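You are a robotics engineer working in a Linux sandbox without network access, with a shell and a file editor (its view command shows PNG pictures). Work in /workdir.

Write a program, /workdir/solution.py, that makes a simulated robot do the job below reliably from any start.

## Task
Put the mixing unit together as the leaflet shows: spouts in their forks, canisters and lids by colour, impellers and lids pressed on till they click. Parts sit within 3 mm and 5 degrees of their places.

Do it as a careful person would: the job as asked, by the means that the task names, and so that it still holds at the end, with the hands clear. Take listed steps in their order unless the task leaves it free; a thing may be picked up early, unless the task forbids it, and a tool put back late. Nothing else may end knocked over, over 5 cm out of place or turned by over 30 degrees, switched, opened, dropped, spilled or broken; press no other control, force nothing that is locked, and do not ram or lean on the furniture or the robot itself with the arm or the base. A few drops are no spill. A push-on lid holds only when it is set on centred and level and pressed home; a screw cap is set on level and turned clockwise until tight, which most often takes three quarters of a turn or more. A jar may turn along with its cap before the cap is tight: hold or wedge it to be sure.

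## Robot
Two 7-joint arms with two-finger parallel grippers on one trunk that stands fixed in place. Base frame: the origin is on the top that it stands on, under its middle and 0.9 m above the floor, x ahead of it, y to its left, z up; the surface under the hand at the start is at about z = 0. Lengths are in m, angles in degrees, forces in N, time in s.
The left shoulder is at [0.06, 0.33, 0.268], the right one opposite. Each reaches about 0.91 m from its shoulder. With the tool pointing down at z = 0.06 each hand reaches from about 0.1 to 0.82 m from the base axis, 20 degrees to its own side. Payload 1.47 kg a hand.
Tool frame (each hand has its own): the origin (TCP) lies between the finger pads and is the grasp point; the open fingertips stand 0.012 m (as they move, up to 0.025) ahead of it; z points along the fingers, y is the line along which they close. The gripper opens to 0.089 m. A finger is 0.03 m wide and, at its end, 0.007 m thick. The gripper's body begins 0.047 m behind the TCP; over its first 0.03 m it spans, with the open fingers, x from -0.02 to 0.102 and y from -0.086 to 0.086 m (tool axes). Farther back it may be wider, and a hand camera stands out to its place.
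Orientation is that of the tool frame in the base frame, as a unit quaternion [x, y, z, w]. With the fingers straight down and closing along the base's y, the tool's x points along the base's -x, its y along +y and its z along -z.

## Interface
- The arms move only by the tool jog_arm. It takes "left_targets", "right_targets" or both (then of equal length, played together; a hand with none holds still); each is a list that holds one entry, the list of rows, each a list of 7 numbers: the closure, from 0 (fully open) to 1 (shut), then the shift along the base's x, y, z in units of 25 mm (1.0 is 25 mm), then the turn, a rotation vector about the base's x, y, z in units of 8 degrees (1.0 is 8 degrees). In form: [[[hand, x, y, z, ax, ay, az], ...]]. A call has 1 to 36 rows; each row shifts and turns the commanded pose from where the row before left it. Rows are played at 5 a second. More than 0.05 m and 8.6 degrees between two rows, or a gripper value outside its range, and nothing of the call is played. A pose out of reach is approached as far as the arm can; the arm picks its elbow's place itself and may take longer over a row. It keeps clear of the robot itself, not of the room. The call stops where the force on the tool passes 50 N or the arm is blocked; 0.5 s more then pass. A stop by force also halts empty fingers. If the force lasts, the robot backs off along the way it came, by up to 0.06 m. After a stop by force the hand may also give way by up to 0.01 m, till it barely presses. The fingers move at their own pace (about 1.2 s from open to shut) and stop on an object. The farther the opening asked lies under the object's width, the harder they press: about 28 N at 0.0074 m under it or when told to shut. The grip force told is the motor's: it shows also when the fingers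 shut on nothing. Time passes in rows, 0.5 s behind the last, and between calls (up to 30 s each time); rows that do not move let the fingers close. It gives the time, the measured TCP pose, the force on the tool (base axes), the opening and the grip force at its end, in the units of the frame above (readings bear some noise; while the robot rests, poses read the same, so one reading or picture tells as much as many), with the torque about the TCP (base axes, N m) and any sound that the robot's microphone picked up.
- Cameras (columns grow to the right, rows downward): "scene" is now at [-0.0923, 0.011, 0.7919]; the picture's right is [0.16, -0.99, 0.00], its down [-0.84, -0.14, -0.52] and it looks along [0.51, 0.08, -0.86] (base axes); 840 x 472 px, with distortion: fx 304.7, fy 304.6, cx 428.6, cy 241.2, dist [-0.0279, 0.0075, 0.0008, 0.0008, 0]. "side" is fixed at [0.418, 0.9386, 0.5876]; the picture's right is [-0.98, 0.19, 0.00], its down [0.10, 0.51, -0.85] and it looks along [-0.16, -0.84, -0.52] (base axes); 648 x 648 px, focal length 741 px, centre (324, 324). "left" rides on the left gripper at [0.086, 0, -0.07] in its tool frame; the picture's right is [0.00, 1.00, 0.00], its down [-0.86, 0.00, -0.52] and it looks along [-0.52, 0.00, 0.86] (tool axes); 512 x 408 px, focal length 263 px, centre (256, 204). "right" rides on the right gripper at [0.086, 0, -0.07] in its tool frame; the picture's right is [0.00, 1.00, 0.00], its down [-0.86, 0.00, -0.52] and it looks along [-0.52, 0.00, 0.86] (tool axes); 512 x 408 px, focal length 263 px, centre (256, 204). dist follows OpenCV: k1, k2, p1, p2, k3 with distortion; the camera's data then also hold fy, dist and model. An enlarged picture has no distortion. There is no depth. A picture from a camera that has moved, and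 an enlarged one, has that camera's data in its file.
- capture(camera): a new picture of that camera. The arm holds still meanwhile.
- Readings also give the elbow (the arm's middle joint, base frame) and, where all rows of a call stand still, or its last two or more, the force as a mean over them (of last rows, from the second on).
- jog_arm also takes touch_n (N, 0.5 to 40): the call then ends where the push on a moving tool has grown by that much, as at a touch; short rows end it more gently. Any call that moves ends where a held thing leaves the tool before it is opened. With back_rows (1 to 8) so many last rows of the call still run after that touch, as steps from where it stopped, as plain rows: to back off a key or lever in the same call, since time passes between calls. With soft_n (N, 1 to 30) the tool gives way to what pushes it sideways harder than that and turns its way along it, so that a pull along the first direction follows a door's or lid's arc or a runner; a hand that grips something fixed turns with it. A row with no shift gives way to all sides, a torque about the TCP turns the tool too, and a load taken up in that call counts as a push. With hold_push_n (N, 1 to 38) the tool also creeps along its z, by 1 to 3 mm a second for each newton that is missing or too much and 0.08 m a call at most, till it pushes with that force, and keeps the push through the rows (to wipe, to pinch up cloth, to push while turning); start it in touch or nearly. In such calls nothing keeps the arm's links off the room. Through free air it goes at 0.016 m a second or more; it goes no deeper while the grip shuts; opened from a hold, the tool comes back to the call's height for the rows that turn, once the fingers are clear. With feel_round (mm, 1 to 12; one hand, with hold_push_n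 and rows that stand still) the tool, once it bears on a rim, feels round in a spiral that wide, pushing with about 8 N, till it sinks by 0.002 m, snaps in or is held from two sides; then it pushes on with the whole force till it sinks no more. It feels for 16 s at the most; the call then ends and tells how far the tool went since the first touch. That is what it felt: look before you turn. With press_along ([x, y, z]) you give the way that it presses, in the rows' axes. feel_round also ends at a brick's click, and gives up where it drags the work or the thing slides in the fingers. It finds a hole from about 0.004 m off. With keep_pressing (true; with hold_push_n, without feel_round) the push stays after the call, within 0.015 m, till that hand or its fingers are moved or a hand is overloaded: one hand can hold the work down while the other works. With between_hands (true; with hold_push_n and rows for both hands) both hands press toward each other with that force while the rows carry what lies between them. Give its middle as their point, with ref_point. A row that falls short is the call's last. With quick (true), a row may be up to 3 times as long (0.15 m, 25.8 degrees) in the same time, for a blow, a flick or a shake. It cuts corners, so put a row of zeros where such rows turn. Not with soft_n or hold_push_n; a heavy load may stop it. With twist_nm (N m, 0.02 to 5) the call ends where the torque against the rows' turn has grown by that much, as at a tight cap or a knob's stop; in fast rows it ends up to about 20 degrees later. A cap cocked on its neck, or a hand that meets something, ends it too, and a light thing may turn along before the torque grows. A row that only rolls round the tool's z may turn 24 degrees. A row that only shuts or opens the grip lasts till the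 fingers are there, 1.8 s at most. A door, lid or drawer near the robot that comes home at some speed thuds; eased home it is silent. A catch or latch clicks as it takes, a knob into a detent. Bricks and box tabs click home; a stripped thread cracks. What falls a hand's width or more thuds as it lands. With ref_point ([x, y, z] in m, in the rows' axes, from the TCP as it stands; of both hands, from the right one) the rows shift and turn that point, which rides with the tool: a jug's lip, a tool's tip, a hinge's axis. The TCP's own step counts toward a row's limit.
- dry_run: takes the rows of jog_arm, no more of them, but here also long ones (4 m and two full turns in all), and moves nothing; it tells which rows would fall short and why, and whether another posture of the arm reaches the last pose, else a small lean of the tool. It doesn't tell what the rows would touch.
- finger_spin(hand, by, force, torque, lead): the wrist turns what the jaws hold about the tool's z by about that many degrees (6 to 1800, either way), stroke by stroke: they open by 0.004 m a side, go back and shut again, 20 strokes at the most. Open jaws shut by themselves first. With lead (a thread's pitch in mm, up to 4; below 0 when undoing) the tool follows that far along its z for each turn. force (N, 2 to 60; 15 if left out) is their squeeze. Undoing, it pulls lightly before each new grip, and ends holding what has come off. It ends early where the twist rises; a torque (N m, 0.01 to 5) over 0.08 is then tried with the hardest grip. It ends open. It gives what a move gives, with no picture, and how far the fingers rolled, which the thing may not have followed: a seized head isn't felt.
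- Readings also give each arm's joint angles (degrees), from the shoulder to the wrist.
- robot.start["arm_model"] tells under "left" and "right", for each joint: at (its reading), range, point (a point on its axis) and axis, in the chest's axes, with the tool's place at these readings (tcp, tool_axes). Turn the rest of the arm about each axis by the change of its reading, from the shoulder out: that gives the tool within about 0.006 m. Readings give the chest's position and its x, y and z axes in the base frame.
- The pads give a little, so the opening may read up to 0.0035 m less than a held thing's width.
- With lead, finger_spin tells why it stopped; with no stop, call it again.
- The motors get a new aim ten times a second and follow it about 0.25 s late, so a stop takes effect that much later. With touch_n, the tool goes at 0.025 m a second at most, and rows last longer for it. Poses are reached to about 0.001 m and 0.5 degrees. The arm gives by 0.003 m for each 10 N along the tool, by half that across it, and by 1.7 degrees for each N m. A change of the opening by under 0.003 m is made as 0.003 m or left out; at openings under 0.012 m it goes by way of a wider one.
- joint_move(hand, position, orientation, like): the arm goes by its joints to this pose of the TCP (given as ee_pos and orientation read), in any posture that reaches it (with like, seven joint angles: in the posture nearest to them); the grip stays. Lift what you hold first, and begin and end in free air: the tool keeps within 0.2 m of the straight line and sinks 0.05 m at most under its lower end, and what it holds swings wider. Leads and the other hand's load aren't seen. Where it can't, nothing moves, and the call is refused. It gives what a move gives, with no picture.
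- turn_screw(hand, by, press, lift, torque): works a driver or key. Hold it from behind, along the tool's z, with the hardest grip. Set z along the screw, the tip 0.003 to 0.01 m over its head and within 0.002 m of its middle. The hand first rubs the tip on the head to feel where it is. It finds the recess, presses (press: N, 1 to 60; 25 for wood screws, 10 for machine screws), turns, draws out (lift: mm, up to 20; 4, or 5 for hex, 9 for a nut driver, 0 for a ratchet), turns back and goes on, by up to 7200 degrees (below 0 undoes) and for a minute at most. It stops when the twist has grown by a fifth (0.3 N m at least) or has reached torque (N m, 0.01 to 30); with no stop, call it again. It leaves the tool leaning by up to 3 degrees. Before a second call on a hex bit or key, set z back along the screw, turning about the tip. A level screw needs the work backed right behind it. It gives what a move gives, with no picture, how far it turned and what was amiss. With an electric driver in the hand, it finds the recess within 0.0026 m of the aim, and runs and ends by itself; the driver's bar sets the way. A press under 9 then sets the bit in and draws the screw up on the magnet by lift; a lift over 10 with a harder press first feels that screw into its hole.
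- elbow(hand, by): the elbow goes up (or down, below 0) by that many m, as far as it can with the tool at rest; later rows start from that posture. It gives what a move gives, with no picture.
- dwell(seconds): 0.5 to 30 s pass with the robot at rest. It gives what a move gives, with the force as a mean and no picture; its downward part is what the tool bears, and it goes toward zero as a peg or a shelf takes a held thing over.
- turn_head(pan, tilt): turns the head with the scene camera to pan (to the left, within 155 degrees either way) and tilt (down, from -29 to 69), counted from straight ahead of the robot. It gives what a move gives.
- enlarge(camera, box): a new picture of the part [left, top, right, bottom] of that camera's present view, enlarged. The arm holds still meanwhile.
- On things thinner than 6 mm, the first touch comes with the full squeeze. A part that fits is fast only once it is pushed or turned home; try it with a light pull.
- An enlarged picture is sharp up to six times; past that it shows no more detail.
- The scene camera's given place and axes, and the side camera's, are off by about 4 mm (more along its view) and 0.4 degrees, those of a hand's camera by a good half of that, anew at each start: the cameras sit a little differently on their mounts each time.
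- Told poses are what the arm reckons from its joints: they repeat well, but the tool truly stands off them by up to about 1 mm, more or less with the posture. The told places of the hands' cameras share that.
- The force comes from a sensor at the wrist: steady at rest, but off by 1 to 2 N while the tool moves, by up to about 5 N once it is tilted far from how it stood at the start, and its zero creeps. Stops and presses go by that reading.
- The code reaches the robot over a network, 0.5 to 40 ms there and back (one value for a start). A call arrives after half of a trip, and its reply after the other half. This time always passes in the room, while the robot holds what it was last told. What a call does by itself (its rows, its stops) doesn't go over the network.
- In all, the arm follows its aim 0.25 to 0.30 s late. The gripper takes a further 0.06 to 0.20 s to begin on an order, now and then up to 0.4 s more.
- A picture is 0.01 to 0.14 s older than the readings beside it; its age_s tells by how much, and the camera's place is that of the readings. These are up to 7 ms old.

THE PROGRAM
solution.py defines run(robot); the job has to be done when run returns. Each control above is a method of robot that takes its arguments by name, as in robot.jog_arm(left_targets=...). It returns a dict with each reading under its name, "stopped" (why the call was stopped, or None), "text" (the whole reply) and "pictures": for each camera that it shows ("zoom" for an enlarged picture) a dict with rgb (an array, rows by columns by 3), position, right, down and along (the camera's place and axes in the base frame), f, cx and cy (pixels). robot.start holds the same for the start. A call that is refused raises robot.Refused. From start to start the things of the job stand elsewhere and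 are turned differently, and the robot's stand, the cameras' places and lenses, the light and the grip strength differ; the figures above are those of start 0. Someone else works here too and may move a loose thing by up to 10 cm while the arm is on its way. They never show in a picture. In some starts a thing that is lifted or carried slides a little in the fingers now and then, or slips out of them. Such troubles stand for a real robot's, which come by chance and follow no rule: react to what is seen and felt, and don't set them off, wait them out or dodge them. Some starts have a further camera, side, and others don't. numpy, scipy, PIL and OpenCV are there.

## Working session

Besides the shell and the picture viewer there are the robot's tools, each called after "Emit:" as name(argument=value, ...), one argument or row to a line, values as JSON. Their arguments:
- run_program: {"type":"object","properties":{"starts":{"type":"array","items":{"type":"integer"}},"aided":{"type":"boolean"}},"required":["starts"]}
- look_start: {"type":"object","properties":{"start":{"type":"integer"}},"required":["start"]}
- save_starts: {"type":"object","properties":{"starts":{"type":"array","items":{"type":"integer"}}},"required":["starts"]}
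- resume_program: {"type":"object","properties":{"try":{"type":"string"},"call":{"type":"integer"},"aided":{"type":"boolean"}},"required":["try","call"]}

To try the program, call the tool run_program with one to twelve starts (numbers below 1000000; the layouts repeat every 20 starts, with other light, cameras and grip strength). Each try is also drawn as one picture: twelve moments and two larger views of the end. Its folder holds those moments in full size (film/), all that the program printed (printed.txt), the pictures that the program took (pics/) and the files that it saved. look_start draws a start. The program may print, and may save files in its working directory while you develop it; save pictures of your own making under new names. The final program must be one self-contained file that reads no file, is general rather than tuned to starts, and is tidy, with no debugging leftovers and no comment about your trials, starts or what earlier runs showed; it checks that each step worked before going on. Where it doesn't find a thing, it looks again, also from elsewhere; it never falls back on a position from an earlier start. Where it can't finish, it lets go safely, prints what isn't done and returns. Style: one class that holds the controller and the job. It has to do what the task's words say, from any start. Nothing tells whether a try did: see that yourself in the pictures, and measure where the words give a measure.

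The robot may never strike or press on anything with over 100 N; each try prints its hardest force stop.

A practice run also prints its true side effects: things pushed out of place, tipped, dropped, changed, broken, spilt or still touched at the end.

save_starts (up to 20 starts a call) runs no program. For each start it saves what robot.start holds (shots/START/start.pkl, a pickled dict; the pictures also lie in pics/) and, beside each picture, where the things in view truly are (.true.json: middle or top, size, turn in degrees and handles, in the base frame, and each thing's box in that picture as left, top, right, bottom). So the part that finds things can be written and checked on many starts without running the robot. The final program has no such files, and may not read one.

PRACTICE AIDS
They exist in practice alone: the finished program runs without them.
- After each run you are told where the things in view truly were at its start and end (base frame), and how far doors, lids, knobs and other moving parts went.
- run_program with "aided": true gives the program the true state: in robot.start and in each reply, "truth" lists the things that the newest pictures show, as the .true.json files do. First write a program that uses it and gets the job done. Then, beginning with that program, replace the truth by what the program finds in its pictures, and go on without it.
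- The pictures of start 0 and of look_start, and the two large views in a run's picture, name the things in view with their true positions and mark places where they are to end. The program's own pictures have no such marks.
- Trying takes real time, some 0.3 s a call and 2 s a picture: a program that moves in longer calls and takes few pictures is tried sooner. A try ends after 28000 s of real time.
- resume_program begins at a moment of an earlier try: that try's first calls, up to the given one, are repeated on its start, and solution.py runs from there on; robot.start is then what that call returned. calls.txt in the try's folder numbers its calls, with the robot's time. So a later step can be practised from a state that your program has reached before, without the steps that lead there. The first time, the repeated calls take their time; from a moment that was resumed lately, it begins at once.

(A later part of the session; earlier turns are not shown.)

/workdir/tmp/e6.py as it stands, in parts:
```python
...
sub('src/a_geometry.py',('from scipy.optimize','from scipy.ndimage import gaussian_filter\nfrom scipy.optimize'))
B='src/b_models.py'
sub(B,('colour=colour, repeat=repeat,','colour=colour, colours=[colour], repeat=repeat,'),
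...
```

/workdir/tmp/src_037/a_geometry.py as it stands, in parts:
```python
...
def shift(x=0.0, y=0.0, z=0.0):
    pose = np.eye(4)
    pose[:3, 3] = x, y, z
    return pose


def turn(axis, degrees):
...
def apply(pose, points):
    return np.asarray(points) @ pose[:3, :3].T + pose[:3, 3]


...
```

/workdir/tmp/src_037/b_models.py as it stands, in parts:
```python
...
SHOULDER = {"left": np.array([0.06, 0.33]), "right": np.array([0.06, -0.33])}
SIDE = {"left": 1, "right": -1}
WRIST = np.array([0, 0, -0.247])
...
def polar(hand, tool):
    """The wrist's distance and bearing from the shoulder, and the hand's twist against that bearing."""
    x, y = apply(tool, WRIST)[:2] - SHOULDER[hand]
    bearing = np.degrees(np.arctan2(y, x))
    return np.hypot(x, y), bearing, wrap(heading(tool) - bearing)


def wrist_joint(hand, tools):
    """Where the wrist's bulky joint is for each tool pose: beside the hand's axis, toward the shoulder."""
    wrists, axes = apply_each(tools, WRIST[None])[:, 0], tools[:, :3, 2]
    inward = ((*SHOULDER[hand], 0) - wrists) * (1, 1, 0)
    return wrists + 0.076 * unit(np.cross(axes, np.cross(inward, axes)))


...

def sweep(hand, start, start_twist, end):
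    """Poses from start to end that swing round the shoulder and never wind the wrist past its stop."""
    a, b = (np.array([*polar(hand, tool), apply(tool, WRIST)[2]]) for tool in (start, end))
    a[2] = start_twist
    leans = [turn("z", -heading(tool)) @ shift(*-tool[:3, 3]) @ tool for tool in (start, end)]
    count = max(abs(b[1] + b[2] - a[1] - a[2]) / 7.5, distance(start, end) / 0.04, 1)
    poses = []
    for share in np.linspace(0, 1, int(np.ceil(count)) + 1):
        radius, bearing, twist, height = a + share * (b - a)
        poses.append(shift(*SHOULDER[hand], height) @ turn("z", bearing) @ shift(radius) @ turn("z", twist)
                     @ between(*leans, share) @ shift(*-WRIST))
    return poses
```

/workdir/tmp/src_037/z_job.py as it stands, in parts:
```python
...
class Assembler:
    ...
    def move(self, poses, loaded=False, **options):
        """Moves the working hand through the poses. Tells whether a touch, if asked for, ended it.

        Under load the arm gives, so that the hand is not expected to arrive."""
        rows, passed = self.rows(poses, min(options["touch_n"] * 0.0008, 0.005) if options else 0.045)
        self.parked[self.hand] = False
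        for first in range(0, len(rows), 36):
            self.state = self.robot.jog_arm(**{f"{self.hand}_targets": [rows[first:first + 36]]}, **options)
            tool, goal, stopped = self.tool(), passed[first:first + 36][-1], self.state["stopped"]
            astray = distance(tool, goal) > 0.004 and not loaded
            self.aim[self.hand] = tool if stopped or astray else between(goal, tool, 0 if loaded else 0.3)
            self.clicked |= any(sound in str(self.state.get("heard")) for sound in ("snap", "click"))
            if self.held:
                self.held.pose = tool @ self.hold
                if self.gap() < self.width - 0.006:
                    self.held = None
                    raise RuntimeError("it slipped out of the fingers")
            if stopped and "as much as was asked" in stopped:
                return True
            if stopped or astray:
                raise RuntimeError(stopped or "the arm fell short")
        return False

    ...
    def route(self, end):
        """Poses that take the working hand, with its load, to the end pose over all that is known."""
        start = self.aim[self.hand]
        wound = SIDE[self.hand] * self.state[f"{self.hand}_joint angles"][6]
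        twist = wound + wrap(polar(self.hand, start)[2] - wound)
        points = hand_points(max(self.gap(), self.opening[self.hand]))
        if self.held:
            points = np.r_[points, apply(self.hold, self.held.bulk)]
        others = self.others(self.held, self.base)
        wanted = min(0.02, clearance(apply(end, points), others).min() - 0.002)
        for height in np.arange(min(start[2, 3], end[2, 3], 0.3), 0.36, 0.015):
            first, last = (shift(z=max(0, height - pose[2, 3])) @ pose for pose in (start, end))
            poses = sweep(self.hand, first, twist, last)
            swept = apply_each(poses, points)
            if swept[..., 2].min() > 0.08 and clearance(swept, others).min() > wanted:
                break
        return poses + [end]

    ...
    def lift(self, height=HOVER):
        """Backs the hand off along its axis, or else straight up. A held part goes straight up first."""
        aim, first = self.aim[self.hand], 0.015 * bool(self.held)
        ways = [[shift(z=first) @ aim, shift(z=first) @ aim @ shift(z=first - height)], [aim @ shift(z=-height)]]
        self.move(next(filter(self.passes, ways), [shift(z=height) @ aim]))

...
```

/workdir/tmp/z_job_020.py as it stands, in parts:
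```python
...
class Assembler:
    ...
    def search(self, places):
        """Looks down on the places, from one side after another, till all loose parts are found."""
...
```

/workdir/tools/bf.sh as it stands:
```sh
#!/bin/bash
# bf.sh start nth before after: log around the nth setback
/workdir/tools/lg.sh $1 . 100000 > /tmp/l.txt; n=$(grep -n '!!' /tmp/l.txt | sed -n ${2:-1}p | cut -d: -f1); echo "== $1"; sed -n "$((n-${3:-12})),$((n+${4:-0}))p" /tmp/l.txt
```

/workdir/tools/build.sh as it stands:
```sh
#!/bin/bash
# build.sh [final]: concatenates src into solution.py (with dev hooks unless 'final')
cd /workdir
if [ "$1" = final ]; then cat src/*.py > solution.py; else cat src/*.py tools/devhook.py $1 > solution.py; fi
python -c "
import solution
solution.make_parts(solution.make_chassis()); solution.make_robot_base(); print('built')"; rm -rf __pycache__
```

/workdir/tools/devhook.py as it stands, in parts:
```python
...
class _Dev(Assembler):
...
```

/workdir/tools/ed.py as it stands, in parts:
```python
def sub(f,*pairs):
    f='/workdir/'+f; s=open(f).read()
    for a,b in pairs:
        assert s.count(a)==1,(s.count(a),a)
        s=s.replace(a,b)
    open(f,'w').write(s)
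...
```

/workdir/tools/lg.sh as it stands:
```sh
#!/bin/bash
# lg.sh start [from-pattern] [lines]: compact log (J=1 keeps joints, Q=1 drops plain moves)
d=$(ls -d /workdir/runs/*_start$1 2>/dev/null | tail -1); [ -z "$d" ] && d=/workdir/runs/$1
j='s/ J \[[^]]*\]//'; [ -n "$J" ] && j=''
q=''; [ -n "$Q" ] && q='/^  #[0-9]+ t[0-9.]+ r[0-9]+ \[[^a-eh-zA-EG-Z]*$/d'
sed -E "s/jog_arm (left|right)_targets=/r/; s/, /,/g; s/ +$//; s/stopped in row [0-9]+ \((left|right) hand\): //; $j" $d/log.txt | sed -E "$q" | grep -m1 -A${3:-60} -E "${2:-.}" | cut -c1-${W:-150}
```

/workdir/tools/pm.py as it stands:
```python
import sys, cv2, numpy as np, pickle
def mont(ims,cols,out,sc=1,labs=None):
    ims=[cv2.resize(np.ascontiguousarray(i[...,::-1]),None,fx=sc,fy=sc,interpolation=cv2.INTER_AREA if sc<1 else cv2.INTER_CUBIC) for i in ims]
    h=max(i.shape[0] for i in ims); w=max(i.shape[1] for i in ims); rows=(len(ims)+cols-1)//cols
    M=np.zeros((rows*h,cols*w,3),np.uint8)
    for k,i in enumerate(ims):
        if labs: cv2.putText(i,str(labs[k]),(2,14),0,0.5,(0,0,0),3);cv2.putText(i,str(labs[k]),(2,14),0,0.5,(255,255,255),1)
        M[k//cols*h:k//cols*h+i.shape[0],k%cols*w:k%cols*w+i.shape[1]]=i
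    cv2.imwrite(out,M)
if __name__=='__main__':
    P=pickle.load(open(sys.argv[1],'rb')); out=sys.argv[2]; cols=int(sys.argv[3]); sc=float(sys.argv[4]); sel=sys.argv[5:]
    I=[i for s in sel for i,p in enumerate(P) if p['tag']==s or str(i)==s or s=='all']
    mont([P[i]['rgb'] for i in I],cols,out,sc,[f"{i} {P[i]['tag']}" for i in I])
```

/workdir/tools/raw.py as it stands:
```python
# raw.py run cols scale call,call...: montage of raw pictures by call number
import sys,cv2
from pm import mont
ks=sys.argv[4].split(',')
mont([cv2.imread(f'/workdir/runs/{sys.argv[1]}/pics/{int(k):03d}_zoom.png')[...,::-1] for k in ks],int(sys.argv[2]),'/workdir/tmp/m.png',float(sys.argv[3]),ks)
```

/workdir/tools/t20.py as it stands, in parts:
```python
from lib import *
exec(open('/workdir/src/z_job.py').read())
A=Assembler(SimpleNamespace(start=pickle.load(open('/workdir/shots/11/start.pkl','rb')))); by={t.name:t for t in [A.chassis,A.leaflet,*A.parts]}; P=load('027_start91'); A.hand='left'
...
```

View /workdir/tmp/m.png

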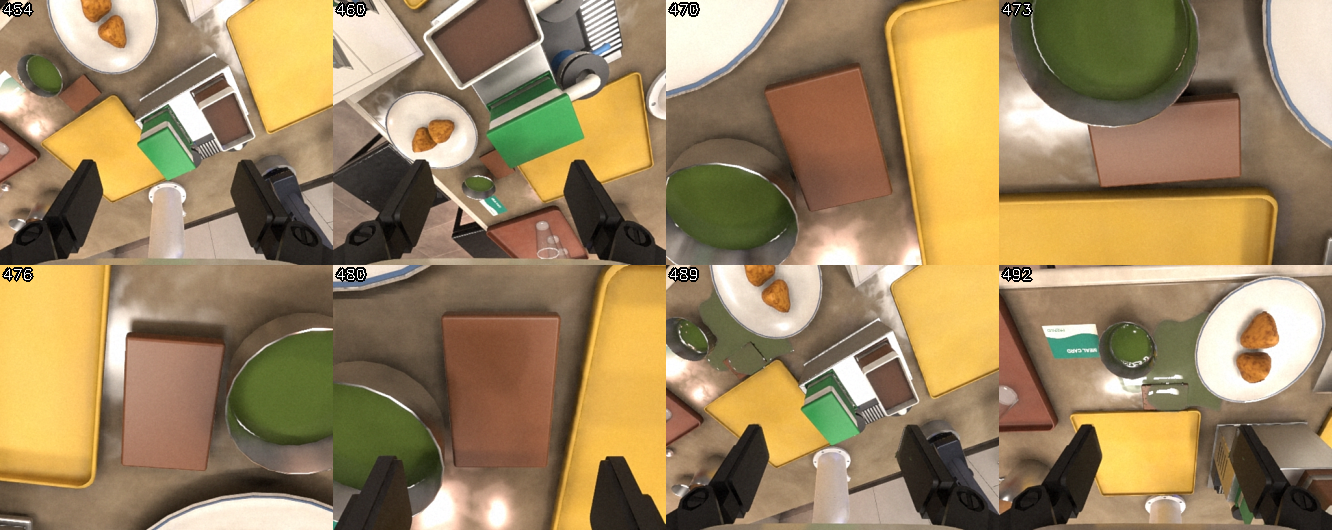

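```bash
cd /workdir
cat > tmp/lim.py <<'E'

class _Stop(Exception): pass
_hunt0=_Dev.hunt; _un=_Dev.use_nearest; _cnt=[0]
def _hunt(s,part):
    _cnt[0]=1
    try: return _hunt0(s,part)
    finally: _cnt[0]=0
def _use_nearest(s,place):
    if _cnt[0]:
        _cnt[0]+=1
        if _cnt[0]>4: raise _Stop()
    return _un(s,place)
_Dev.hunt=_hunt; _Dev.use_nearest=_use_nearest
E
tools/build.sh tmp/lim.py; grep -h -B400 "slipped" runs/0[23]*/log.txt >/dev/null; cat runs/02[127]_*/printed.txt runs/03[67]_*/printed.txt | grep slipped | sort | uniq -c
```

```text
built
      3 coffee canister: it slipped out of the fingers
      4 coffee lid: it slipped out of the fingers
      4 pan: it slipped out of the fingers
      1 tea canister: it slipped out of the fingers
      3 tea lid: it slipped out of the fingers
```

Emit:
run_program(
  starts=[121,123,128,136],
)

```text
start 121: the program ran to its end; ended at 606 s after 384 calls; force stops 0; side effects: none; picture: runs/038_start121/film.png
truly, at the start (base frame, m): mixer chassis middle [0.32, 0.06, 0.063], turned -90.0 degrees; mixer drip pan middle [0.245, 0.31, 0.014], turned -90.0 degrees; blue whipper chamber middle [0.254, -0.13, 0.025], turned -90.0 degrees; white mixer funnel middle [0.343, -0.125, 0.023], turned -90.0 degrees; black steam cover middle [0.429, -0.112, 0.012], turned -27.0 degrees; green tea canister middle [0.381, 0.33, 0.039], turned -90.0 degrees; blue whipper chamber middle [0.231, -0.196, 0.025], turned 85.0 degrees; white mixer funnel middle [0.334, -0.22, 0.023], turned -2.0 degrees; black steam cover middle [0.43, -0.212, 0.012], turned -90.0 degrees; brown coffee canister middle [0.381, 0.243, 0.039], turned -90.0 degrees; red impeller middle [0.199, -0.3, 0.015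], turned -113.0 degrees; green canister lid middle [0.41, -0.3, 0.012], turned -90.0 degrees; red impeller middle [0.319, -0.312, 0.015], turned 11.0 degrees; brown canister lid middle [0.366, 0.423, 0.012], turned 117.0 degrees; yellow draining tray middle [0.33, -0.21, 0.006], turned -90.0 degrees; samosa middle [0.57, 0.115, 0.032], turned 90.0 degrees
truly, at the end (base frame, m): mixer chassis middle [0.32, 0.06, 0.063], turned -90.0 degrees; mixer drip pan middle [0.232, 0.059, 0.018], turned 90.0 degrees; blue whipper chamber middle [0.282, 0.111, 0.061], turned -90.0 degrees; white mixer funnel middle [0.302, 0.011, 0.093], turned 91.0 degrees; black steam cover middle [0.302, 0.111, 0.114], turned 113.0 degrees; green tea canister middle [0.36, 0.111, 0.151], turned -90.0 degrees; blue whipper chamber middle [0.281, 0.01, 0.061], turned -90.0 degrees; white mixer funnel middle [0.302, 0.111, 0.093], turned 174.0 degrees; black steam cover middle [0.302, 0.011, 0.114], turned 96.0 degrees; brown coffee canister middle [0.36, 0.01, 0.151], turned -90.0 degrees; red impeller middle [0.302, 0.01, 0.059], turned 57.0 degrees; green canister lid middle [0.384, 0.111, 0.188], turned 90.0 degrees; red impeller middle [0.302, 0.11, 0.059], turned -166.0 degrees; brown canister lid middle [0.384, 0.01, 0.188], turned -91.0 degrees; chai jug middle [0.3, 0.641, 0.05], turned 90.0 degrees; sugar cube middle [0.293, 0.786, 0.01], turned 90.0 degrees

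start 123: the program ran to its end; ended at 573 s after 371 calls; force stops 0; side effects: none; picture: runs/038_start123/film.png
truly, at the start (base frame, m): mixer chassis middle [0.32, 0.21, 0.063], turned -90.0 degrees; mixer drip pan middle [0.258, 0.562, 0.014], turned -180.0 degrees; blue whipper chamber middle [0.254, 0.02, 0.025], turned -90.0 degrees; white mixer funnel middle [0.363, 0.041, 0.023], turned -50.0 degrees; black steam cover middle [0.452, 0.019, 0.013], turned -39.0 degrees; green tea canister middle [0.381, 0.48, 0.039], turned -90.0 degrees; blue whipper chamber middle [0.254, -0.065, 0.025], turned -90.0 degrees; white mixer funnel middle [0.343, -0.062, 0.023], turned -90.0 degrees; black steam cover middle [0.43, -0.062, 0.012], turned -90.0 degrees; brown coffee canister middle [0.381, 0.393, 0.039], turned -90.0 degrees; red impeller middle [0.207, -0.164, 0.015], turned -89.0 degrees; green canister lid middle [0.41, -0.15, 0.012], turned -90.0 degrees; red impeller middle [0.316, -0.131, 0.015], turned -130.0 degrees; brown canister lid middle [0.412, 0.578, 0.012], turned 100.0 degrees; mixing unit leaflet middle [0.605, -0.08, 0.133], turned -90.0 degrees; yellow canister tray middle [0.33, 0.48, 0.006], turned -90.0 degrees
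truly, at the end (base frame, m): mixer chassis middle [0.32, 0.21, 0.063], turned -90.0 degrees; mixer drip pan middle [0.231, 0.21, 0.018], turned 90.0 degrees; blue whipper chamber middle [0.281, 0.159, 0.061], turned -90.0 degrees; white mixer funnel middle [0.303, 0.159, 0.093], turned -80.0 degrees; black steam cover middle [0.303, 0.16, 0.114], turned 112.0 degrees; green tea canister middle [0.36, 0.259, 0.151], turned -90.0 degrees; blue whipper chamber middle [0.282, 0.26, 0.061], turned -90.0 degrees; white mixer funnel middle [0.304, 0.26, 0.093], turned 100.0 degrees; black steam cover middle [0.304, 0.26, 0.114], turned 80.0 degrees; brown coffee canister middle [0.36, 0.16, 0.151], turned -90.0 degrees; red impeller middle [0.302, 0.16, 0.059], turned 112.0 degrees; green canister lid middle [0.384, 0.259, 0.189], turned 91.0 degrees; red impeller middle [0.302, 0.26, 0.059], turned 72.0 degrees; brown canister lid middle [0.412, 0.578, 0.012], turned 100.0 degrees; chai jug middle [0.3, 0.791, 0.05], turned 90.0 degrees; samosa middle [0.57, 0.265, 0.032], turned 90.0 degrees
tea lid: the arm fell short
tea lid: the arm fell short
tea lid: the arm fell short
tea lid: the arm fell short
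tea lid: the arm fell short
tea lid: the arm fell short
tea lid: the arm fell short
tea lid: the arm fell short
Not mounted: tea lid, coffee lid
The hand is not clear: the arm fell short

start 128: the program ran to its end; ended at 726 s after 445 calls; force stops 0; side effects: none; picture: runs/038_start128/film.png
truly, at the start (base frame, m): mixer chassis middle [0.32, 0.16, 0.063], turned -90.0 degrees; mixer drip pan middle [0.245, 0.41, 0.014], turned -90.0 degrees; blue whipper chamber middle [0.244, -0.009, 0.025], turned -125.0 degrees; white mixer funnel middle [0.355, -0.013, 0.023], turned 105.0 degrees; black steam cover middle [0.43, -0.025, 0.012], turned -90.0 degrees; green tea canister middle [0.38, 0.43, 0.039], turned -90.0 degrees; blue whipper chamber middle [0.254, -0.115, 0.025], turned -90.0 degrees; white mixer funnel middle [0.343, -0.112, 0.023], turned -90.0 degrees; black steam cover middle [0.43, -0.112, 0.012], turned -90.0 degrees; brown coffee canister middle [0.381, 0.343, 0.039], turned -90.0 degrees; red impeller middle [0.239, -0.175, 0.015], turned -45.0 degrees; green canister lid middle [0.41, -0.2, 0.012], turned -90.0 degrees; red impeller middle [0.315, -0.197, 0.015], turned -90.0 degrees; brown canister lid middle [0.405, 0.517, 0.012], turned -90.0 degrees; yellow draining tray middle [0.33, -0.11, 0.006], turned -90.0 degrees; mixing unit leaflet middle [0.605, -0.13, 0.133], turned -90.0 degrees
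truly, at the end (base frame, m): mixer chassis middle [0.32, 0.16, 0.063], turned -90.0 degrees; mixer drip pan middle [0.232, 0.16, 0.018], turned -90.0 degrees; blue whipper chamber middle [0.282, 0.111, 0.061], turned -90.0 degrees; white mixer funnel middle [0.303, 0.111, 0.093], turned 146.0 degrees; black steam cover middle [0.302, 0.212, 0.114], turned 19.0 degrees; green tea canister middle [0.359, 0.21, 0.151], turned -90.0 degrees; blue whipper chamber middle [0.281, 0.21, 0.061], turned -90.0 degrees; white mixer funnel middle [0.302, 0.211, 0.093], turned 19.0 degrees; black steam cover middle [0.303, 0.111, 0.114], turned 90.0 degrees; brown coffee canister middle [0.36, 0.11, 0.151], turned -90.0 degrees; red impeller middle [0.302, 0.11, 0.059], turned 106.0 degrees; green canister lid middle [0.384, 0.21, 0.188], turned 90.0 degrees; red impeller middle [0.302, 0.21, 0.059], turned 90.0 degrees; brown canister lid middle [0.384, 0.11, 0.188], turned 90.0 degrees; chai jug middle [0.3, 0.741, 0.05], turned 90.0 degrees; sugar bowl middle [0.28, 0.9, 0.019], turned 90.0 degrees
coffee funnel: it is not where it was

start 136: the program ran to its end; ended at 705 s after 437 calls; force stops 0; side effects: none; picture: runs/038_start136/film.png
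truly, at the start (base frame, m): mixer chassis middle [0.27, 0.16, 0.063], turned -90.0 degrees; mixer drip pan middle [0.184, 0.432, 0.014], turned -90.0 degrees; blue whipper chamber middle [0.204, -0.03, 0.025], turned -90.0 degrees; white mixer funnel middle [0.293, -0.025, 0.023], turned -90.0 degrees; black steam cover middle [0.38, -0.025, 0.012], turned -90.0 degrees; green tea canister middle [0.331, 0.43, 0.039], turned -90.0 degrees; blue whipper chamber middle [0.204, -0.115, 0.025], turned -90.0 degrees; white mixer funnel middle [0.293, -0.112, 0.023], turned -90.0 degrees; black steam cover middle [0.38, -0.112, 0.012], turned -90.0 degrees; brown coffee canister middle [0.331, 0.343, 0.039], turned -90.0 degrees; red impeller middle [0.19, -0.197, 0.015], turned -90.0 degrees; green canister lid middle [0.36, -0.2, 0.012], turned -90.0 degrees; red impeller middle [0.265, -0.197, 0.015], turned -90.0 degrees; brown canister lid middle [0.355, 0.517, 0.012], turned -90.0 degrees; mixing unit leaflet middle [0.555, -0.13, 0.133], turned -90.0 degrees; yellow draining tray middle [0.28, -0.11, 0.006], turned -90.0 degrees
truly, at the end (base frame, m): mixer chassis middle [0.27, 0.16, 0.063], turned -90.0 degrees; mixer drip pan middle [0.182, 0.16, 0.018], turned 90.0 degrees; blue whipper chamber middle [0.232, 0.21, 0.061], turned -90.0 degrees; white mixer funnel middle [0.252, 0.109, 0.093], turned 71.0 degrees; black steam cover middle [0.252, 0.109, 0.114], turned 81.0 degrees; green tea canister middle [0.309, 0.21, 0.151], turned -90.0 degrees; blue whipper chamber middle [0.232, 0.109, 0.061], turned -90.0 degrees; white mixer funnel middle [0.253, 0.209, 0.093], turned 70.0 degrees; black steam cover middle [0.253, 0.209, 0.114], turned 100.0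 degrees; brown coffee canister middle [0.31, 0.11, 0.151], turned -90.0 degrees; red impeller middle [0.252, 0.11, 0.059], turned 88.0 degrees; green canister lid middle [0.334, 0.21, 0.188], turned 91.0 degrees; red impeller middle [0.252, 0.21, 0.059], turned 100.0 degrees; brown canister lid middle [0.335, 0.11, 0.188], turned 90.0 degrees; chai jug middle [0.25, 0.741, 0.05], turned 90.0 degrees; chai glass middle [0.477, 0.676, 0.048], turned 90.0 degrees
tea chamber: something is in the fingers' way
coffee canister: it slipped out of the fingers
```

```bash
cd /workdir; tools/bf.sh 123 1 14 14 | cut -c1-260; grep -n -B2 "fell short" runs/038_start123/log.txt | head -12 | cut -c1-400; tools/bf.sh 136 1 9 0 | cut -c1-200
```

```text
== 123
  #350 t558.6 elbow hand=right by=0.09010000000000001 [383.3,260.1,252.9] F [0.4,-0.1,-0.5] g 0.0619  {'right hand out of reach,approached as far as t
  #351 t560.2 r1 [383.2,260.1,252.8] F [0.4,-0.1,-0.6] g 0.0
  #352 dry {'right hand would fall short': 'row 2,3 (row 2: the arm is stretched; short by 0.011 m and 0.0 degrees; another posture of the arm reaches
  #353 t561.1 elbow hand=right by=0.09010000000000001 [383.3,260.1,252.8] F [0.4,0.0,-0.4] g 0.0  {'right hand out of reach,approached as far as the a
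  #354 dry {'right hand would fall short': 'row 2,3 (row 2: the arm is stretched; short by 0.011 m and 4.0 degrees; another posture of the arm reaches
  #355 t562.0 elbow hand=right by=0.09010000000000001 [383.3,260.1,252.8] F [0.4,-0.1,-0.5] g 0.0  {'right hand out of reach,approached as far as the 
  #356 dry {'right hand would fall short': 'row 3,4 (row 3: the arm is stretched; short by 0.013 m and 5.0 degrees; another posture of the arm reaches
  #357 t562.9 elbow hand=right by=0.09010000000000001 [383.3,260.1,252.8] F [0.4,0.0,-0.4] g 0.0  {'right hand out of reach,approached as far as the a
  #358 dry {'right hand would fall short': 'row 3,4 (row 3: the arm is stretched; short by 0.011 m and 7.0 degrees; another posture of the arm reaches
  #359 t563.8 elbow hand=right by=0.09010000000000001 [383.3,260.1,252.8] F [0.3,0.0,-0.6] g 0.0  {'right hand out of reach,approached as far as the a
  #360 dry {'right hand would fall short': 'row 4,5 (row 4: the arm is stretched; short by 0.011 m and 12.0 degrees; another posture of the arm reache
  #361 t564.7 elbow hand=right by=0.09010000000000001 [383.3,260.1,252.8] F [0.4,-0.1,-0.4] g 0.0  {'right hand out of reach,approached as far as the 
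  #362 dry {'right hand would fall short': 'row 5,6 (row 5: the arm is stretched; short by 0.008 m and 12.0 degrees; another posture of the arm reache
  #363 t566.1 r36 [383.1,259.1,276.4] F [0.3,0.1,-0.5] g 0.0763  {'right hand out of reach,approached as far as the arm can': 'row 1 (row 1: the arm i
 !! the arm fell short
 recover tea lid right
 stocktake  right
 scan  right
  #364 t566.9 r36 [382.1,257.8,280.6] F [0.3,0.1,-0.4] g 0.0886  {'right hand out of reach,approached as far as the arm can': 'row 1 (row 1: the arm i
 !! the arm fell short
 recover tea lid right
 stocktake  right
 scan  right
  #365 t567.8 r36 [381.8,258.0,282.5] F [0.5,0.3,-0.3] g 0.0889  {'right hand out of reach,approached as far as the arm can': 'row 1 (row 1: the arm i
 !! the arm fell short
 recover tea lid right
 stocktake  right
 scan  right
  #366 t568.5 r36 [380.6,257.0,285.9] F [0.4,0.3,-0.5] g 0.0886  {'right hand out of reach,approached as far as the arm can': 'row 1 (row 1: the arm i
541-  #362 dry {'right hand would fall short': 'row 5, 6 (row 5: the arm is stretched; short by 0.008 m and 12.0 degrees; another posture of the arm reaches the last pose)'}
542-  #363 t566.1 jog_arm right_targets=36 [383.1, 259.1, 276.4] F [0.3, 0.1, -0.5] g 0.0763 J [57, 58, 20, 22, -17, 102, -116]  {'right hand out of reach, approached as far as the arm can': 'row 1 (row 1: the arm is stretched; short by 0.007 m and 0.0 degrees)'}
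543: !! the arm fell short
--
546- scan  right
547-  #364 t566.9 jog_arm right_targets=36 [382.1, 257.8, 280.6] F [0.3, 0.1, -0.4] g 0.0886 J [57, 57, 20, 22, -17, 102, -115]  {'right hand out of reach, approached as far as the arm can': 'row 1 (row 1: the arm is stretched; short by 0.025 m and 0.0 degrees)'}
548: !! the arm fell short
--
551- scan  right
552-  #365 t567.8 jog_arm right_targets=36 [381.8, 258.0, 282.5] F [0.5, 0.3, -0.3] g 0.0889 J [58, 58, 20, 21, -17, 102, -116]  {'right hand out of reach, approached as far as the arm can': 'row 1 (row 1: the arm is stretched; short by 0.028 m and 0.0 degrees)'}
553: !! the arm fell short
--
== 136
 approach tea chamber left
  #138 t217.7 r1 [251.2,110.1,137.2] F [0.3,0.3,-0.4] g 0.0583
  #140 t219.7 r7 [225.3,-29.7,116.7] F [0.2,0.7,0.5] g 0.0583
  #141 pic 30 left f451
    reg tea chamber 0.82 d [-0.2 1.0 0.0 0.0 0.0 0.2]
  #142 t222.4 r5 touch_n=6 [225.6,-29.9,96.4] F [0.8,0.4,-0.2] g 0.0583
    pick left (225.8,-30.2,46.6 h179.9 t0.0) polar [   0.4   -65.29 -114.84]
  #143 t224.9 r13 touch_n=5 [226.6,-30.7,67.2] F [0.3,0.6,1.7] g 0.0583 TOUCH
  #144 t226.1 r6 touch_n=5 [226.6,-30.6,66.7] F [0.4,1.2,0.7] g 0.0589 TOUCH
 !! something is in the fingers' way
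```

```bash
cd /workdir/tools; python - <<'E'
from ed import *
sub('src/b_models.py',('''def wrist_joint(''','''def within_reach(hand, tool):
    """The tool's pose, drawn in toward the shoulder if the stretched arm would fall short of it."""
    radius, bearing, _ = polar(hand, tool)
    most = np.sqrt(ARM_LENGTH ** 2 - (apply(tool, WRIST)[2] - SHOULDER_HEIGHT) ** 2)
    return shift(*min(0, most - radius) * turn("z", bearing)[:3, 0]) @ tool


def wrist_joint('''),
('''SIDE = {"left"''','''SHOULDER_HEIGHT = 0.268
ARM_LENGTH = 0.71
SIDE = {"left"'''))
sub('src/z_job.py',('''            first, last = (shift(z=max(0, height - pose[2, 3])) @ pose for pose in (start, end))
''','''            first, last = (within_reach(self.hand, shift(z=max(0, height - pose[2, 3])) @ pose)
                           for pose in (start, end))
'''),
('''[shift(z=height) @ aim]))''','''[within_reach(self.hand, shift(z=height) @ aim)]))'''))
E
cd ..; tools/bf.sh 136 1 0 14 | grep -E "chamber" | cut -c1-150; awk '$2>270 && $2<375 {printf "%s:%s:%s ", $1,$2,substr($4,1,3)}' runs/037_start121/calls.txt; echo; ls runs/037_start121/pics | grep zoom.png | cut -d_ -f1 | sort -n | awk '$1>150 && $1<270' | tr '\n' ' '; ls runs/037_start121/film
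```

```text
 recover tea chamber left
    reg tea chamber 0.19 d [-2.5 -1.3 0.0 0.0 0.0 1.3]
162:270.8:jog 163:270.9:dry 164:277.1:jog 165:277.1:enl 166:279.8:jog 167:282.9:jog 168:282.9:enl 169:285.9:jog 170:285.9:enl 171:287.0:dry 172:288.1:jog 173:288.2:dry 174:294.2:jog 175:294.2:enl 176:300.3:jog 177:300.3:enl 178:305.2:jog 179:306.0:jog 180:307.2:jog 181:307.2:dry 182:308.4:jog 183:308.4:enl 184:315.4:jog 185:316.8:jog 186:316.8:dry 187:320.4:jog 188:320.4:enl 189:322.0:jog 190:325.2:jog 191:325.2:enl 192:327.2:jog 193:327.2:enl 194:327.3:dry 195:328.5:jog 196:328.6:dry 197:334.8:jog 198:334.8:enl 199:337.5:jog 200:337.5:enl 201:340.0:jog 202:340.8:jog 203:341.8:jog 204:341.8:dry 205:342.7:jog 206:342.8:enl 207:344.9:jog 208:344.9:dry 209:351.1:jog 210:351.1:enl 211:352.8:jog 212:355.9:jog 213:355.9:enl 214:358.0:jog 215:358.0:enl 216:358.1:dry 217:359.2:jog 218:359.3:dry 219:365.5:jog 220:365.5:enl 221:368.3:jog 222:368.3:enl 223:371.4:jog 224:371.4:dry 225:372.6:jog 226:372.6:dry 227:373.8:jog 228:373.8:enl 
152 169 172 174 180 182 189 193 197 199 204 207 213 219 222 224 230 232 238 242 246 248 253 255 262 264 00_0s.png
01_27s.png
02_65s.png
03_96s.png
04_125s.png
05_166s.png
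06_213s.png
07_267s.png
08_335s.png
09_413s.png
10_514s.png
11_603s.png
```

```bash
cd /workdir; cat > solution.py <<'E'
def run(robot):
    print(robot.start["text"][:1500])
E
n=$(awk '$4=="enlarge"{c++} $1==222{print c}' runs/037_start121/calls.txt); L=$(ls runs/037_start121/pics | grep zoom.png | cut -d_ -f1 | sort -n | sed -n "$((n-1)),$((n+2))p" | paste -sd,); echo $L; cd tools; python raw.py 037_start121 4 0.65 $L
```

```text
253,255,262,264
```

Emit:
resume_program(
  try="037_start121",
  call=223,
)

```text
start 121: the program ran to its end; ended at 371 s after 0 calls; force stops 1, the hardest at 74 N; side effects: mx bowl0 is still touched; picture: runs/039_start121/film.png
truly, at the start (base frame, m): mixer chassis middle [0.32, 0.06, 0.063], turned -90.0 degrees; mixer drip pan middle [0.245, 0.31, 0.014], turned -90.0 degrees; blue whipper chamber middle [0.254, -0.13, 0.025], turned -90.0 degrees; white mixer funnel middle [0.343, -0.125, 0.023], turned -90.0 degrees; black steam cover middle [0.429, -0.112, 0.012], turned -27.0 degrees; green tea canister middle [0.381, 0.33, 0.039], turned -90.0 degrees; blue whipper chamber middle [0.231, -0.196, 0.025], turned 85.0 degrees; white mixer funnel middle [0.334, -0.22, 0.023], turned -2.0 degrees; black steam cover middle [0.43, -0.212, 0.012], turned -90.0 degrees; brown coffee canister middle [0.381, 0.243, 0.039], turned -90.0 degrees; red impeller middle [0.199, -0.3, 0.015], turned -113.0 degrees; green canister lid middle [0.41, -0.3, 0.012], turned -90.0 degrees; red impeller middle [0.319, -0.312, 0.015], turned 11.0 degrees; brown canister lid middle [0.366, 0.423, 0.012], turned 117.0 degrees; yellow draining tray middle [0.33, -0.21, 0.006], turned -90.0 degrees; samosa middle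 [0.57, 0.115, 0.032], turned 90.0 degrees
truly, at the end (base frame, m): mixer chassis middle [0.32, 0.06, 0.063], turned -90.0 degrees; mixer drip pan middle [0.232, 0.06, 0.018], turned 90.0 degrees; blue whipper chamber middle [0.281, 0.11, 0.061], turned -90.0 degrees; white mixer funnel middle [0.304, 0.013, 0.101], turned 85.0 degrees; black steam cover middle [0.429, -0.112, 0.012], turned -27.0 degrees; green tea canister middle [0.381, 0.33, 0.039], turned -90.0 degrees; blue whipper chamber middle [0.282, 0.01, 0.061], turned -90.0 degrees; white mixer funnel middle [0.303, 0.11, 0.093], turned 179.0 degrees; black steam cover middle [0.43, -0.212, 0.012], turned -90.0 degrees; brown coffee canister middle [0.381, 0.243, 0.039], turned -90.0 degrees; red impeller middle [0.302, 0.01, 0.059], turned 57.0 degrees; green canister lid middle [0.41, -0.3, 0.012], turned -90.0 degrees; red impeller middle [0.302, 0.11, 0.059], turned -167.0 degrees; brown canister lid middle [0.366, 0.423, 0.012], turned 117.0 degrees; yellow draining tray middle [0.33, -0.21, 0.006], turned -90.0 degrees; chai jug middle [0.3, 0.641, 0.05], turned 90.0 degrees
time: 371.4
left_ee_pos: [0.2495, 0.6596, 0.3008]
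left_orientation: [0.985, -0.172, 0.0, 0.0]
left_wrist_force: [0.1, 0.0, 0.3]
left_wrist_torque: [-0.01, -0.01, -0.01]
left_finger_gap: 0.0884
left_finger_force: 0.1
left_joint angles: [-27.7, -22.0, -27.3, 124.1, -10.2, 75.9, -70.5]
left_elbow: [-0.0098, 0.32, 0.557]
right_ee_pos: [0.3042, 0.0125, 0.1236]
right_orientation: [0.0, 1.0, 0.005, -0.001]
right_wrist_force: [0.6, 1.1, 5.4]
right_wrist_torque: [0.18, -0.03, -0.03]
right_finger_gap: 0.0555
right_finger_force: 25.9
right_joint angles: [77.3, -0.8, -23.0, 136.6, 0.2, 43.7, -125.7]
right_elbow: [0.09, -0.2909, 0.5619]
right joints allow a turn about the tool's z of: [300.0, -50.0]
chest position: [0.0, -0.0001, 0.2681]
chest axes: [[1.0, 0.0, 0.0001], [0.0, 1.0, 0.0], [-0.0001, 0.0, 1.0]]
head pan, tilt: [0.0, 55.9]
stops so far: 1, the hardest at 74 N
stopped in row 8 (right hand): the force on the tool passed its limit at 74 N (the readings are from after the stop); the commanded pose is now the measured one
```

View /workdir/tmp/m.png

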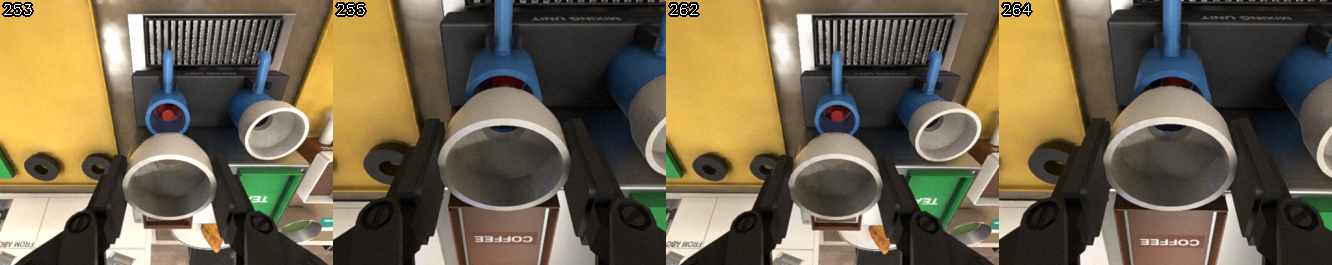

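```bash
cd /workdir; tools/build.sh final; grep -l "passed its limit" runs/*/log.txt; grep -h "passed its limit" runs/0[23]*/log.txt | cut -c1-200; sed -n '/MOUNT COFFEE FUNNEL/,/MOUNT TEA COVER/p' runs/038_start121/log.txt | sed -n '/bring/,$p' | cut -c1-170; python - <<'E'
import re,glob,numpy as np
R=[]
for f in glob.glob('runs/02[2-7]*/log.txt')+glob.glob('runs/03*/log.txt'):
    L=open(f).read().split('\n')
    for i,l in enumerate(L):
        if l.startswith(' insert'):
            js=[]
            for m in L[i+1:]:
                if 'jog_arm' not in m: break
                js.append(m)
            J=eval(re.search(r' J (\[.*?\])',js[0]).group(1)) if js else None
            if J: R.append((l.split()[-2],sum('touch_n' in m for m in js),abs(J[1]),f))
import collections
print(collections.Counter((k,n) for k,n,_,_ in R)); print(sum(r[2]<3 for r in R),len(R)); print([r for r in R if r[1]>1][:12])
E
```

```text
built
runs/016_start5/log.txt
runs/023_start79/log.txt
runs/024_start64/log.txt
  #333 t684.7 jog_arm right_targets=14 touch_n=5 [202.5, -226.8, 44.7] F [-1.6, 0.6, 2.1] g 0.0256 J [57, -50, -60, 181, -42, 49, -68] stopped in row 14 (right hand): the force on the tool passed its 
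 !! stopped in row 14 (right hand): the force on the tool passed its limit at 50 N (the readings are from after the stop); the commanded pose is now the measured one
  #127 t322.2 jog_arm left_targets=3 touch_n=4 [182.1, 110.7, 54.8] F [-0.5, -0.6, 0.7] g 0.0479 J [67, -23, -8, 173, -7, 30, -24] stopped in row 3 (left hand): the force on the tool passed its limit 
 !! stopped in row 3 (left hand): the force on the tool passed its limit at 50 N (the readings are from after the stop); the commanded pose is now the measured one
 bring coffee funnel right
  #219 t371.6 jog_arm right_targets=28 [301.1, 11.1, 178.7] F [0.0, -0.6, -0.8] g 0.056 J [76, -7, -21, 133, -3, 54, -123]  
  #220 pic 51 right f269
    reg coffee funnel 0.76 d [0.0 0.0 0.0 -0.0 -0.0 -0.0]
    reg coffee chamber 0.85 d [0.1 1.0 0.0 0.0 0.0 0.2]
  #221 t374.4 jog_arm right_targets=10 touch_n=6 [301.5, 10.0, 133.4] F [0.0, -0.1, -0.3] g 0.056 J [75, -2, -20, 136, -1, 46, -125]  
  #222 pic 52 right f375
    reg coffee funnel 0.80 d [0.9 0.0 0.7 -0.0 -0.4 0.0]
    reg coffee chamber 0.78 d [-0.1 0.2 0.0 0.0 0.0 -0.1]
 insert coffee funnel right
  #223 t378.1 jog_arm right_targets=8 touch_n=4 [302.4, 10.6, 113.9] F [0.1, -0.4, 0.4] g 0.056 J [75, 0, -20, 137, 0, 43, -126] stopped in row 8 (right hand): TOUCH 
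  #224 t378.8 jog_arm right_targets=1 [302.4, 10.7, 113.9] F [0.0, -0.4, 0.1] g 0.056 J [75, 0, -20, 137, 0, 43, -126]  
    height 0.67
 let_go  right
  #225 t380.0 jog_arm right_targets=1 [302.4, 10.7, 113.8] F [0.0, -0.3, -0.2] g 0.064 J [75, 0, -20, 137, 0, 43, -126]  
  #227 t382.0 jog_arm right_targets=3 [302.3, 11.2, 158.8] F [0.1, -0.3, -0.4] g 0.064 J [74, -5, -19, 134, -2, 51, -124]  
  #228 pic 53 right f537
    reg coffee funnel 0.94 d [0.2 -0.6 1.0 0.0 -0.4 0.0]
MOUNT TEA COVER right
Counter({('impeller', 1): 93, ('chamber', 1): 93, ('funnel', 1): 92, ('cover', 1): 92, ('canister', 1): 90, ('lid', 1): 87, ('pan', 1): 51, ('chamber', 7): 2, ('chamber', 3): 2, ('pan', 5): 1, ('impeller', 3): 1})
66 604
[('pan', 5, 41, 'runs/022_start66/log.txt'), ('chamber', 7, 27, 'runs/024_start67/log.txt'), ('chamber', 7, 28, 'runs/024_start67/log.txt'), ('chamber', 3, 30, 'runs/022_start64/log.txt'), ('chamber', 3, 1, 'runs/022_start74/log.txt'), ('impeller', 3, 23, 'runs/027_start93/log.txt')]
```

```bash
cd /workdir/tools; python - <<'E'
from ed import *
sub('src/b_models.py',('''def sweep(hand, start, start_twist, end):
    """Poses from start to end that swing round the shoulder and never wind the wrist past its stop."""
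''','''def sweep(hand, start, start_twist, end, direct):
    """Poses from start to end that swing round the shoulder and never wind the wrist past its stop.

    A direct way swings out no more than it must, which keeps a load over the trays."""
'''),
('''        radius, bearing, twist, height = a + share * (b - a)
''','''        radius, bearing, twist, height = a + share * (b - a)
        if direct:
            radius = min(radius, max(0.24, polar(hand, start + share * (end - start))[0]))
'''))
sub('src/z_job.py',('sweep(self.hand, first, twist, last)','sweep(self.hand, first, twist, last, direct=bool(self.held))'),('* 0.0008, 0.005)','* 0.0006, 0.005)'))
E
python raw.py 037_start136 4 0.65 465,468,471,474,477,480,484,487
```

```text
(no output)
```

View /workdir/tmp/m.png

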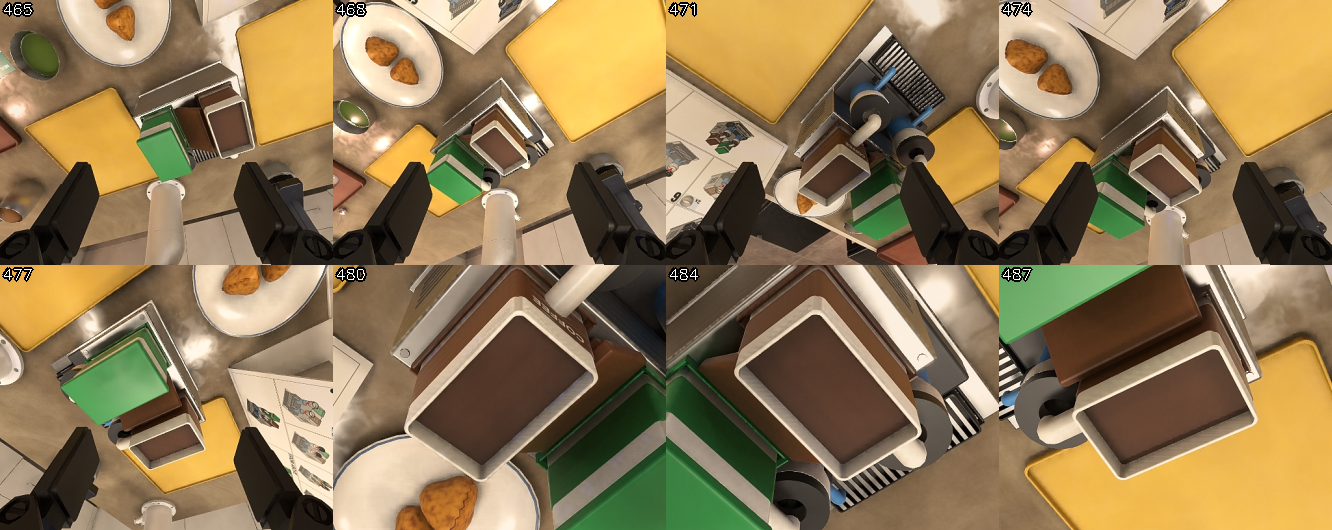

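```bash
cd /workdir; cat tools/mkresume.py; cat tools/drop.py; awk '$2>575 && $2<680 {printf "%s:%s:%s ", $1,$2,substr($4,1,3)}' runs/037_start136/calls.txt; for s in 136:465 138:454; do n=$(ls runs/037_start${s%:*}/pics | grep zoom.png | cut -d_ -f1 | sort -n | grep -n "^${s#*:}$" | cut -d: -f1); awk -v n=$n '$4=="enlarge"{c++; if(c==n) print "\ncall", $1,$2}' runs/037_start${s%:*}/calls.txt; done
```

```text
# mkresume.py run "part name" [lost]: writes tmp/rh.py, a hook restoring the state at that part's mount (or first hunt); prints the call to resume at
from lib import *
r,name=sys.argv[1:3]; lost=len(sys.argv)>3; P=load(r)
k=[i for i,m in enumerate(P) if m['step']==('hunt ' if lost else 'approach ')+name][0]; m=P[k]
corr={h:[inverse(q['tool']@CAMERA)@q['pose'] for q in P if q['cam']==h][-1].tolist() for h in HANDS}
gains={q['cam']:q.get('gains',np.ones(3)).tolist() for q in P}
last=[f[2] for q in P[k:] for f in q['fits'] if f[0]==name][0]
open('/workdir/tmp/rh.py','w').write(f'''
def _resume(s):
    T={ {n:p.tolist() for n,p in m['things'].items()} }
    s.correction={{h:np.array(c) for h,c in {corr}.items()}}; s.gains={{h:np.array(c) for h,c in {gains}.items()}}
    for i in [s.chassis,s.leaflet,*s.parts]: i.pose=np.array(T[i.name]) if i.name in T else None
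    k=[p.name for p in s.parts].index({name!r})
    for p in s.parts[:k]: p.mounted=True
    s.parts[k].upset={lost}; s.parts[k].place=np.array({last[:3,3].tolist()})
    for h in HANDS: s.park(h)
    s.robot.turn_head(pan=0,tilt=56); s.note_trays(s.look('scene',spread=0.72))
    try:
        for p in s.parts[k:]: s.persist(lambda:s.mount(p),p)
    except RuntimeError: print('gave up')
    s.withdraw()
_Dev.run=_resume
''')
print('call',m['n'])

# ---- DEV: own drops (opens the fingers in mid carry)
_KINDS=None; _P=0.4
_bring=_Dev.bring
def _dropbring(s,part,seat):
    if not hasattr(s,'_rng'): s._rng=np.random.default_rng(int(abs(s.robot.start['pictures']['scene']['position'][0])*1e5)+_SALT); s._done=set()
    if part.name not in s._done:
        s._done.add(part.name)
        if s._rng.random()<_P and (_KINDS is None or part.kind in _KINDS):
            top=max(apply(i.pose,i.corners)[:,2].max() for i in s.others(part,s.base,s.leaflet))
            way=s.rows(s.route(s.over(seat,max(top+0.015-(part.below.pose@seat)[2,3],0.05))))[1]
            k=int(s._rng.integers(0,len(way)))
            s.move(way[:k+1]); s.held=None; s.opening[s.hand]=s.gap()+0.008
            s.move(way[k:k+3]); s.set_opening(0)
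            _log(' DROP',part.name,_p(part.pose)); raise RuntimeError('DROPPED')
    return _bring(s,part,seat)
_Dev.bring=_dropbring
_SALT=0
362:577.9:jog 363:578.0:enl 364:580.8:jog 365:581.5:jog 366:582.4:jog 367:582.5:dry 368:583.6:jog 369:583.6:enl 370:590.2:jog 371:592.4:jog 372:592.4:dry 373:596.1:jog 374:596.1:enl 375:597.8:jog 376:600.9:jog 377:600.9:enl 378:603.5:jog 379:603.5:enl 380:603.6:dry 381:604.8:jog 382:604.8:dry 383:611.2:jog 384:611.2:enl 385:613.3:jog 386:613.3:enl 387:616.9:jog 388:617.6:jog 389:618.8:jog 390:618.8:dry 391:620.5:jog 392:620.5:enl 393:623.1:jog 394:623.1:dry 395:624.3:jog 396:625.0:jog 397:626.7:jog 398:627.9:jog 399:628.7:jog 400:629.4:jog 401:630.2:jog 402:631.7:jog 403:640.8:jog 404:642.1:jog 405:643.3:jog 406:643.3:dry 407:645.6:jog 408:645.6:enl 409:647.3:jog 410:650.5:jog 411:650.5:enl 412:652.4:jog 413:652.5:enl 414:652.5:dry 415:653.7:jog 416:653.8:dry 417:660.1:jog 418:660.2:dry 419:666.5:jog 420:666.5:enl 421:666.9:dry 422:668.6:jog 423:668.7:enl 424:668.8:dry 425:672.5:jog 426:672.5:enl 427:672.5:dry 428:676.3:jog 429:676.3:enl 430:676.3:dry 
call 420 666.5

call 409 639.6
```

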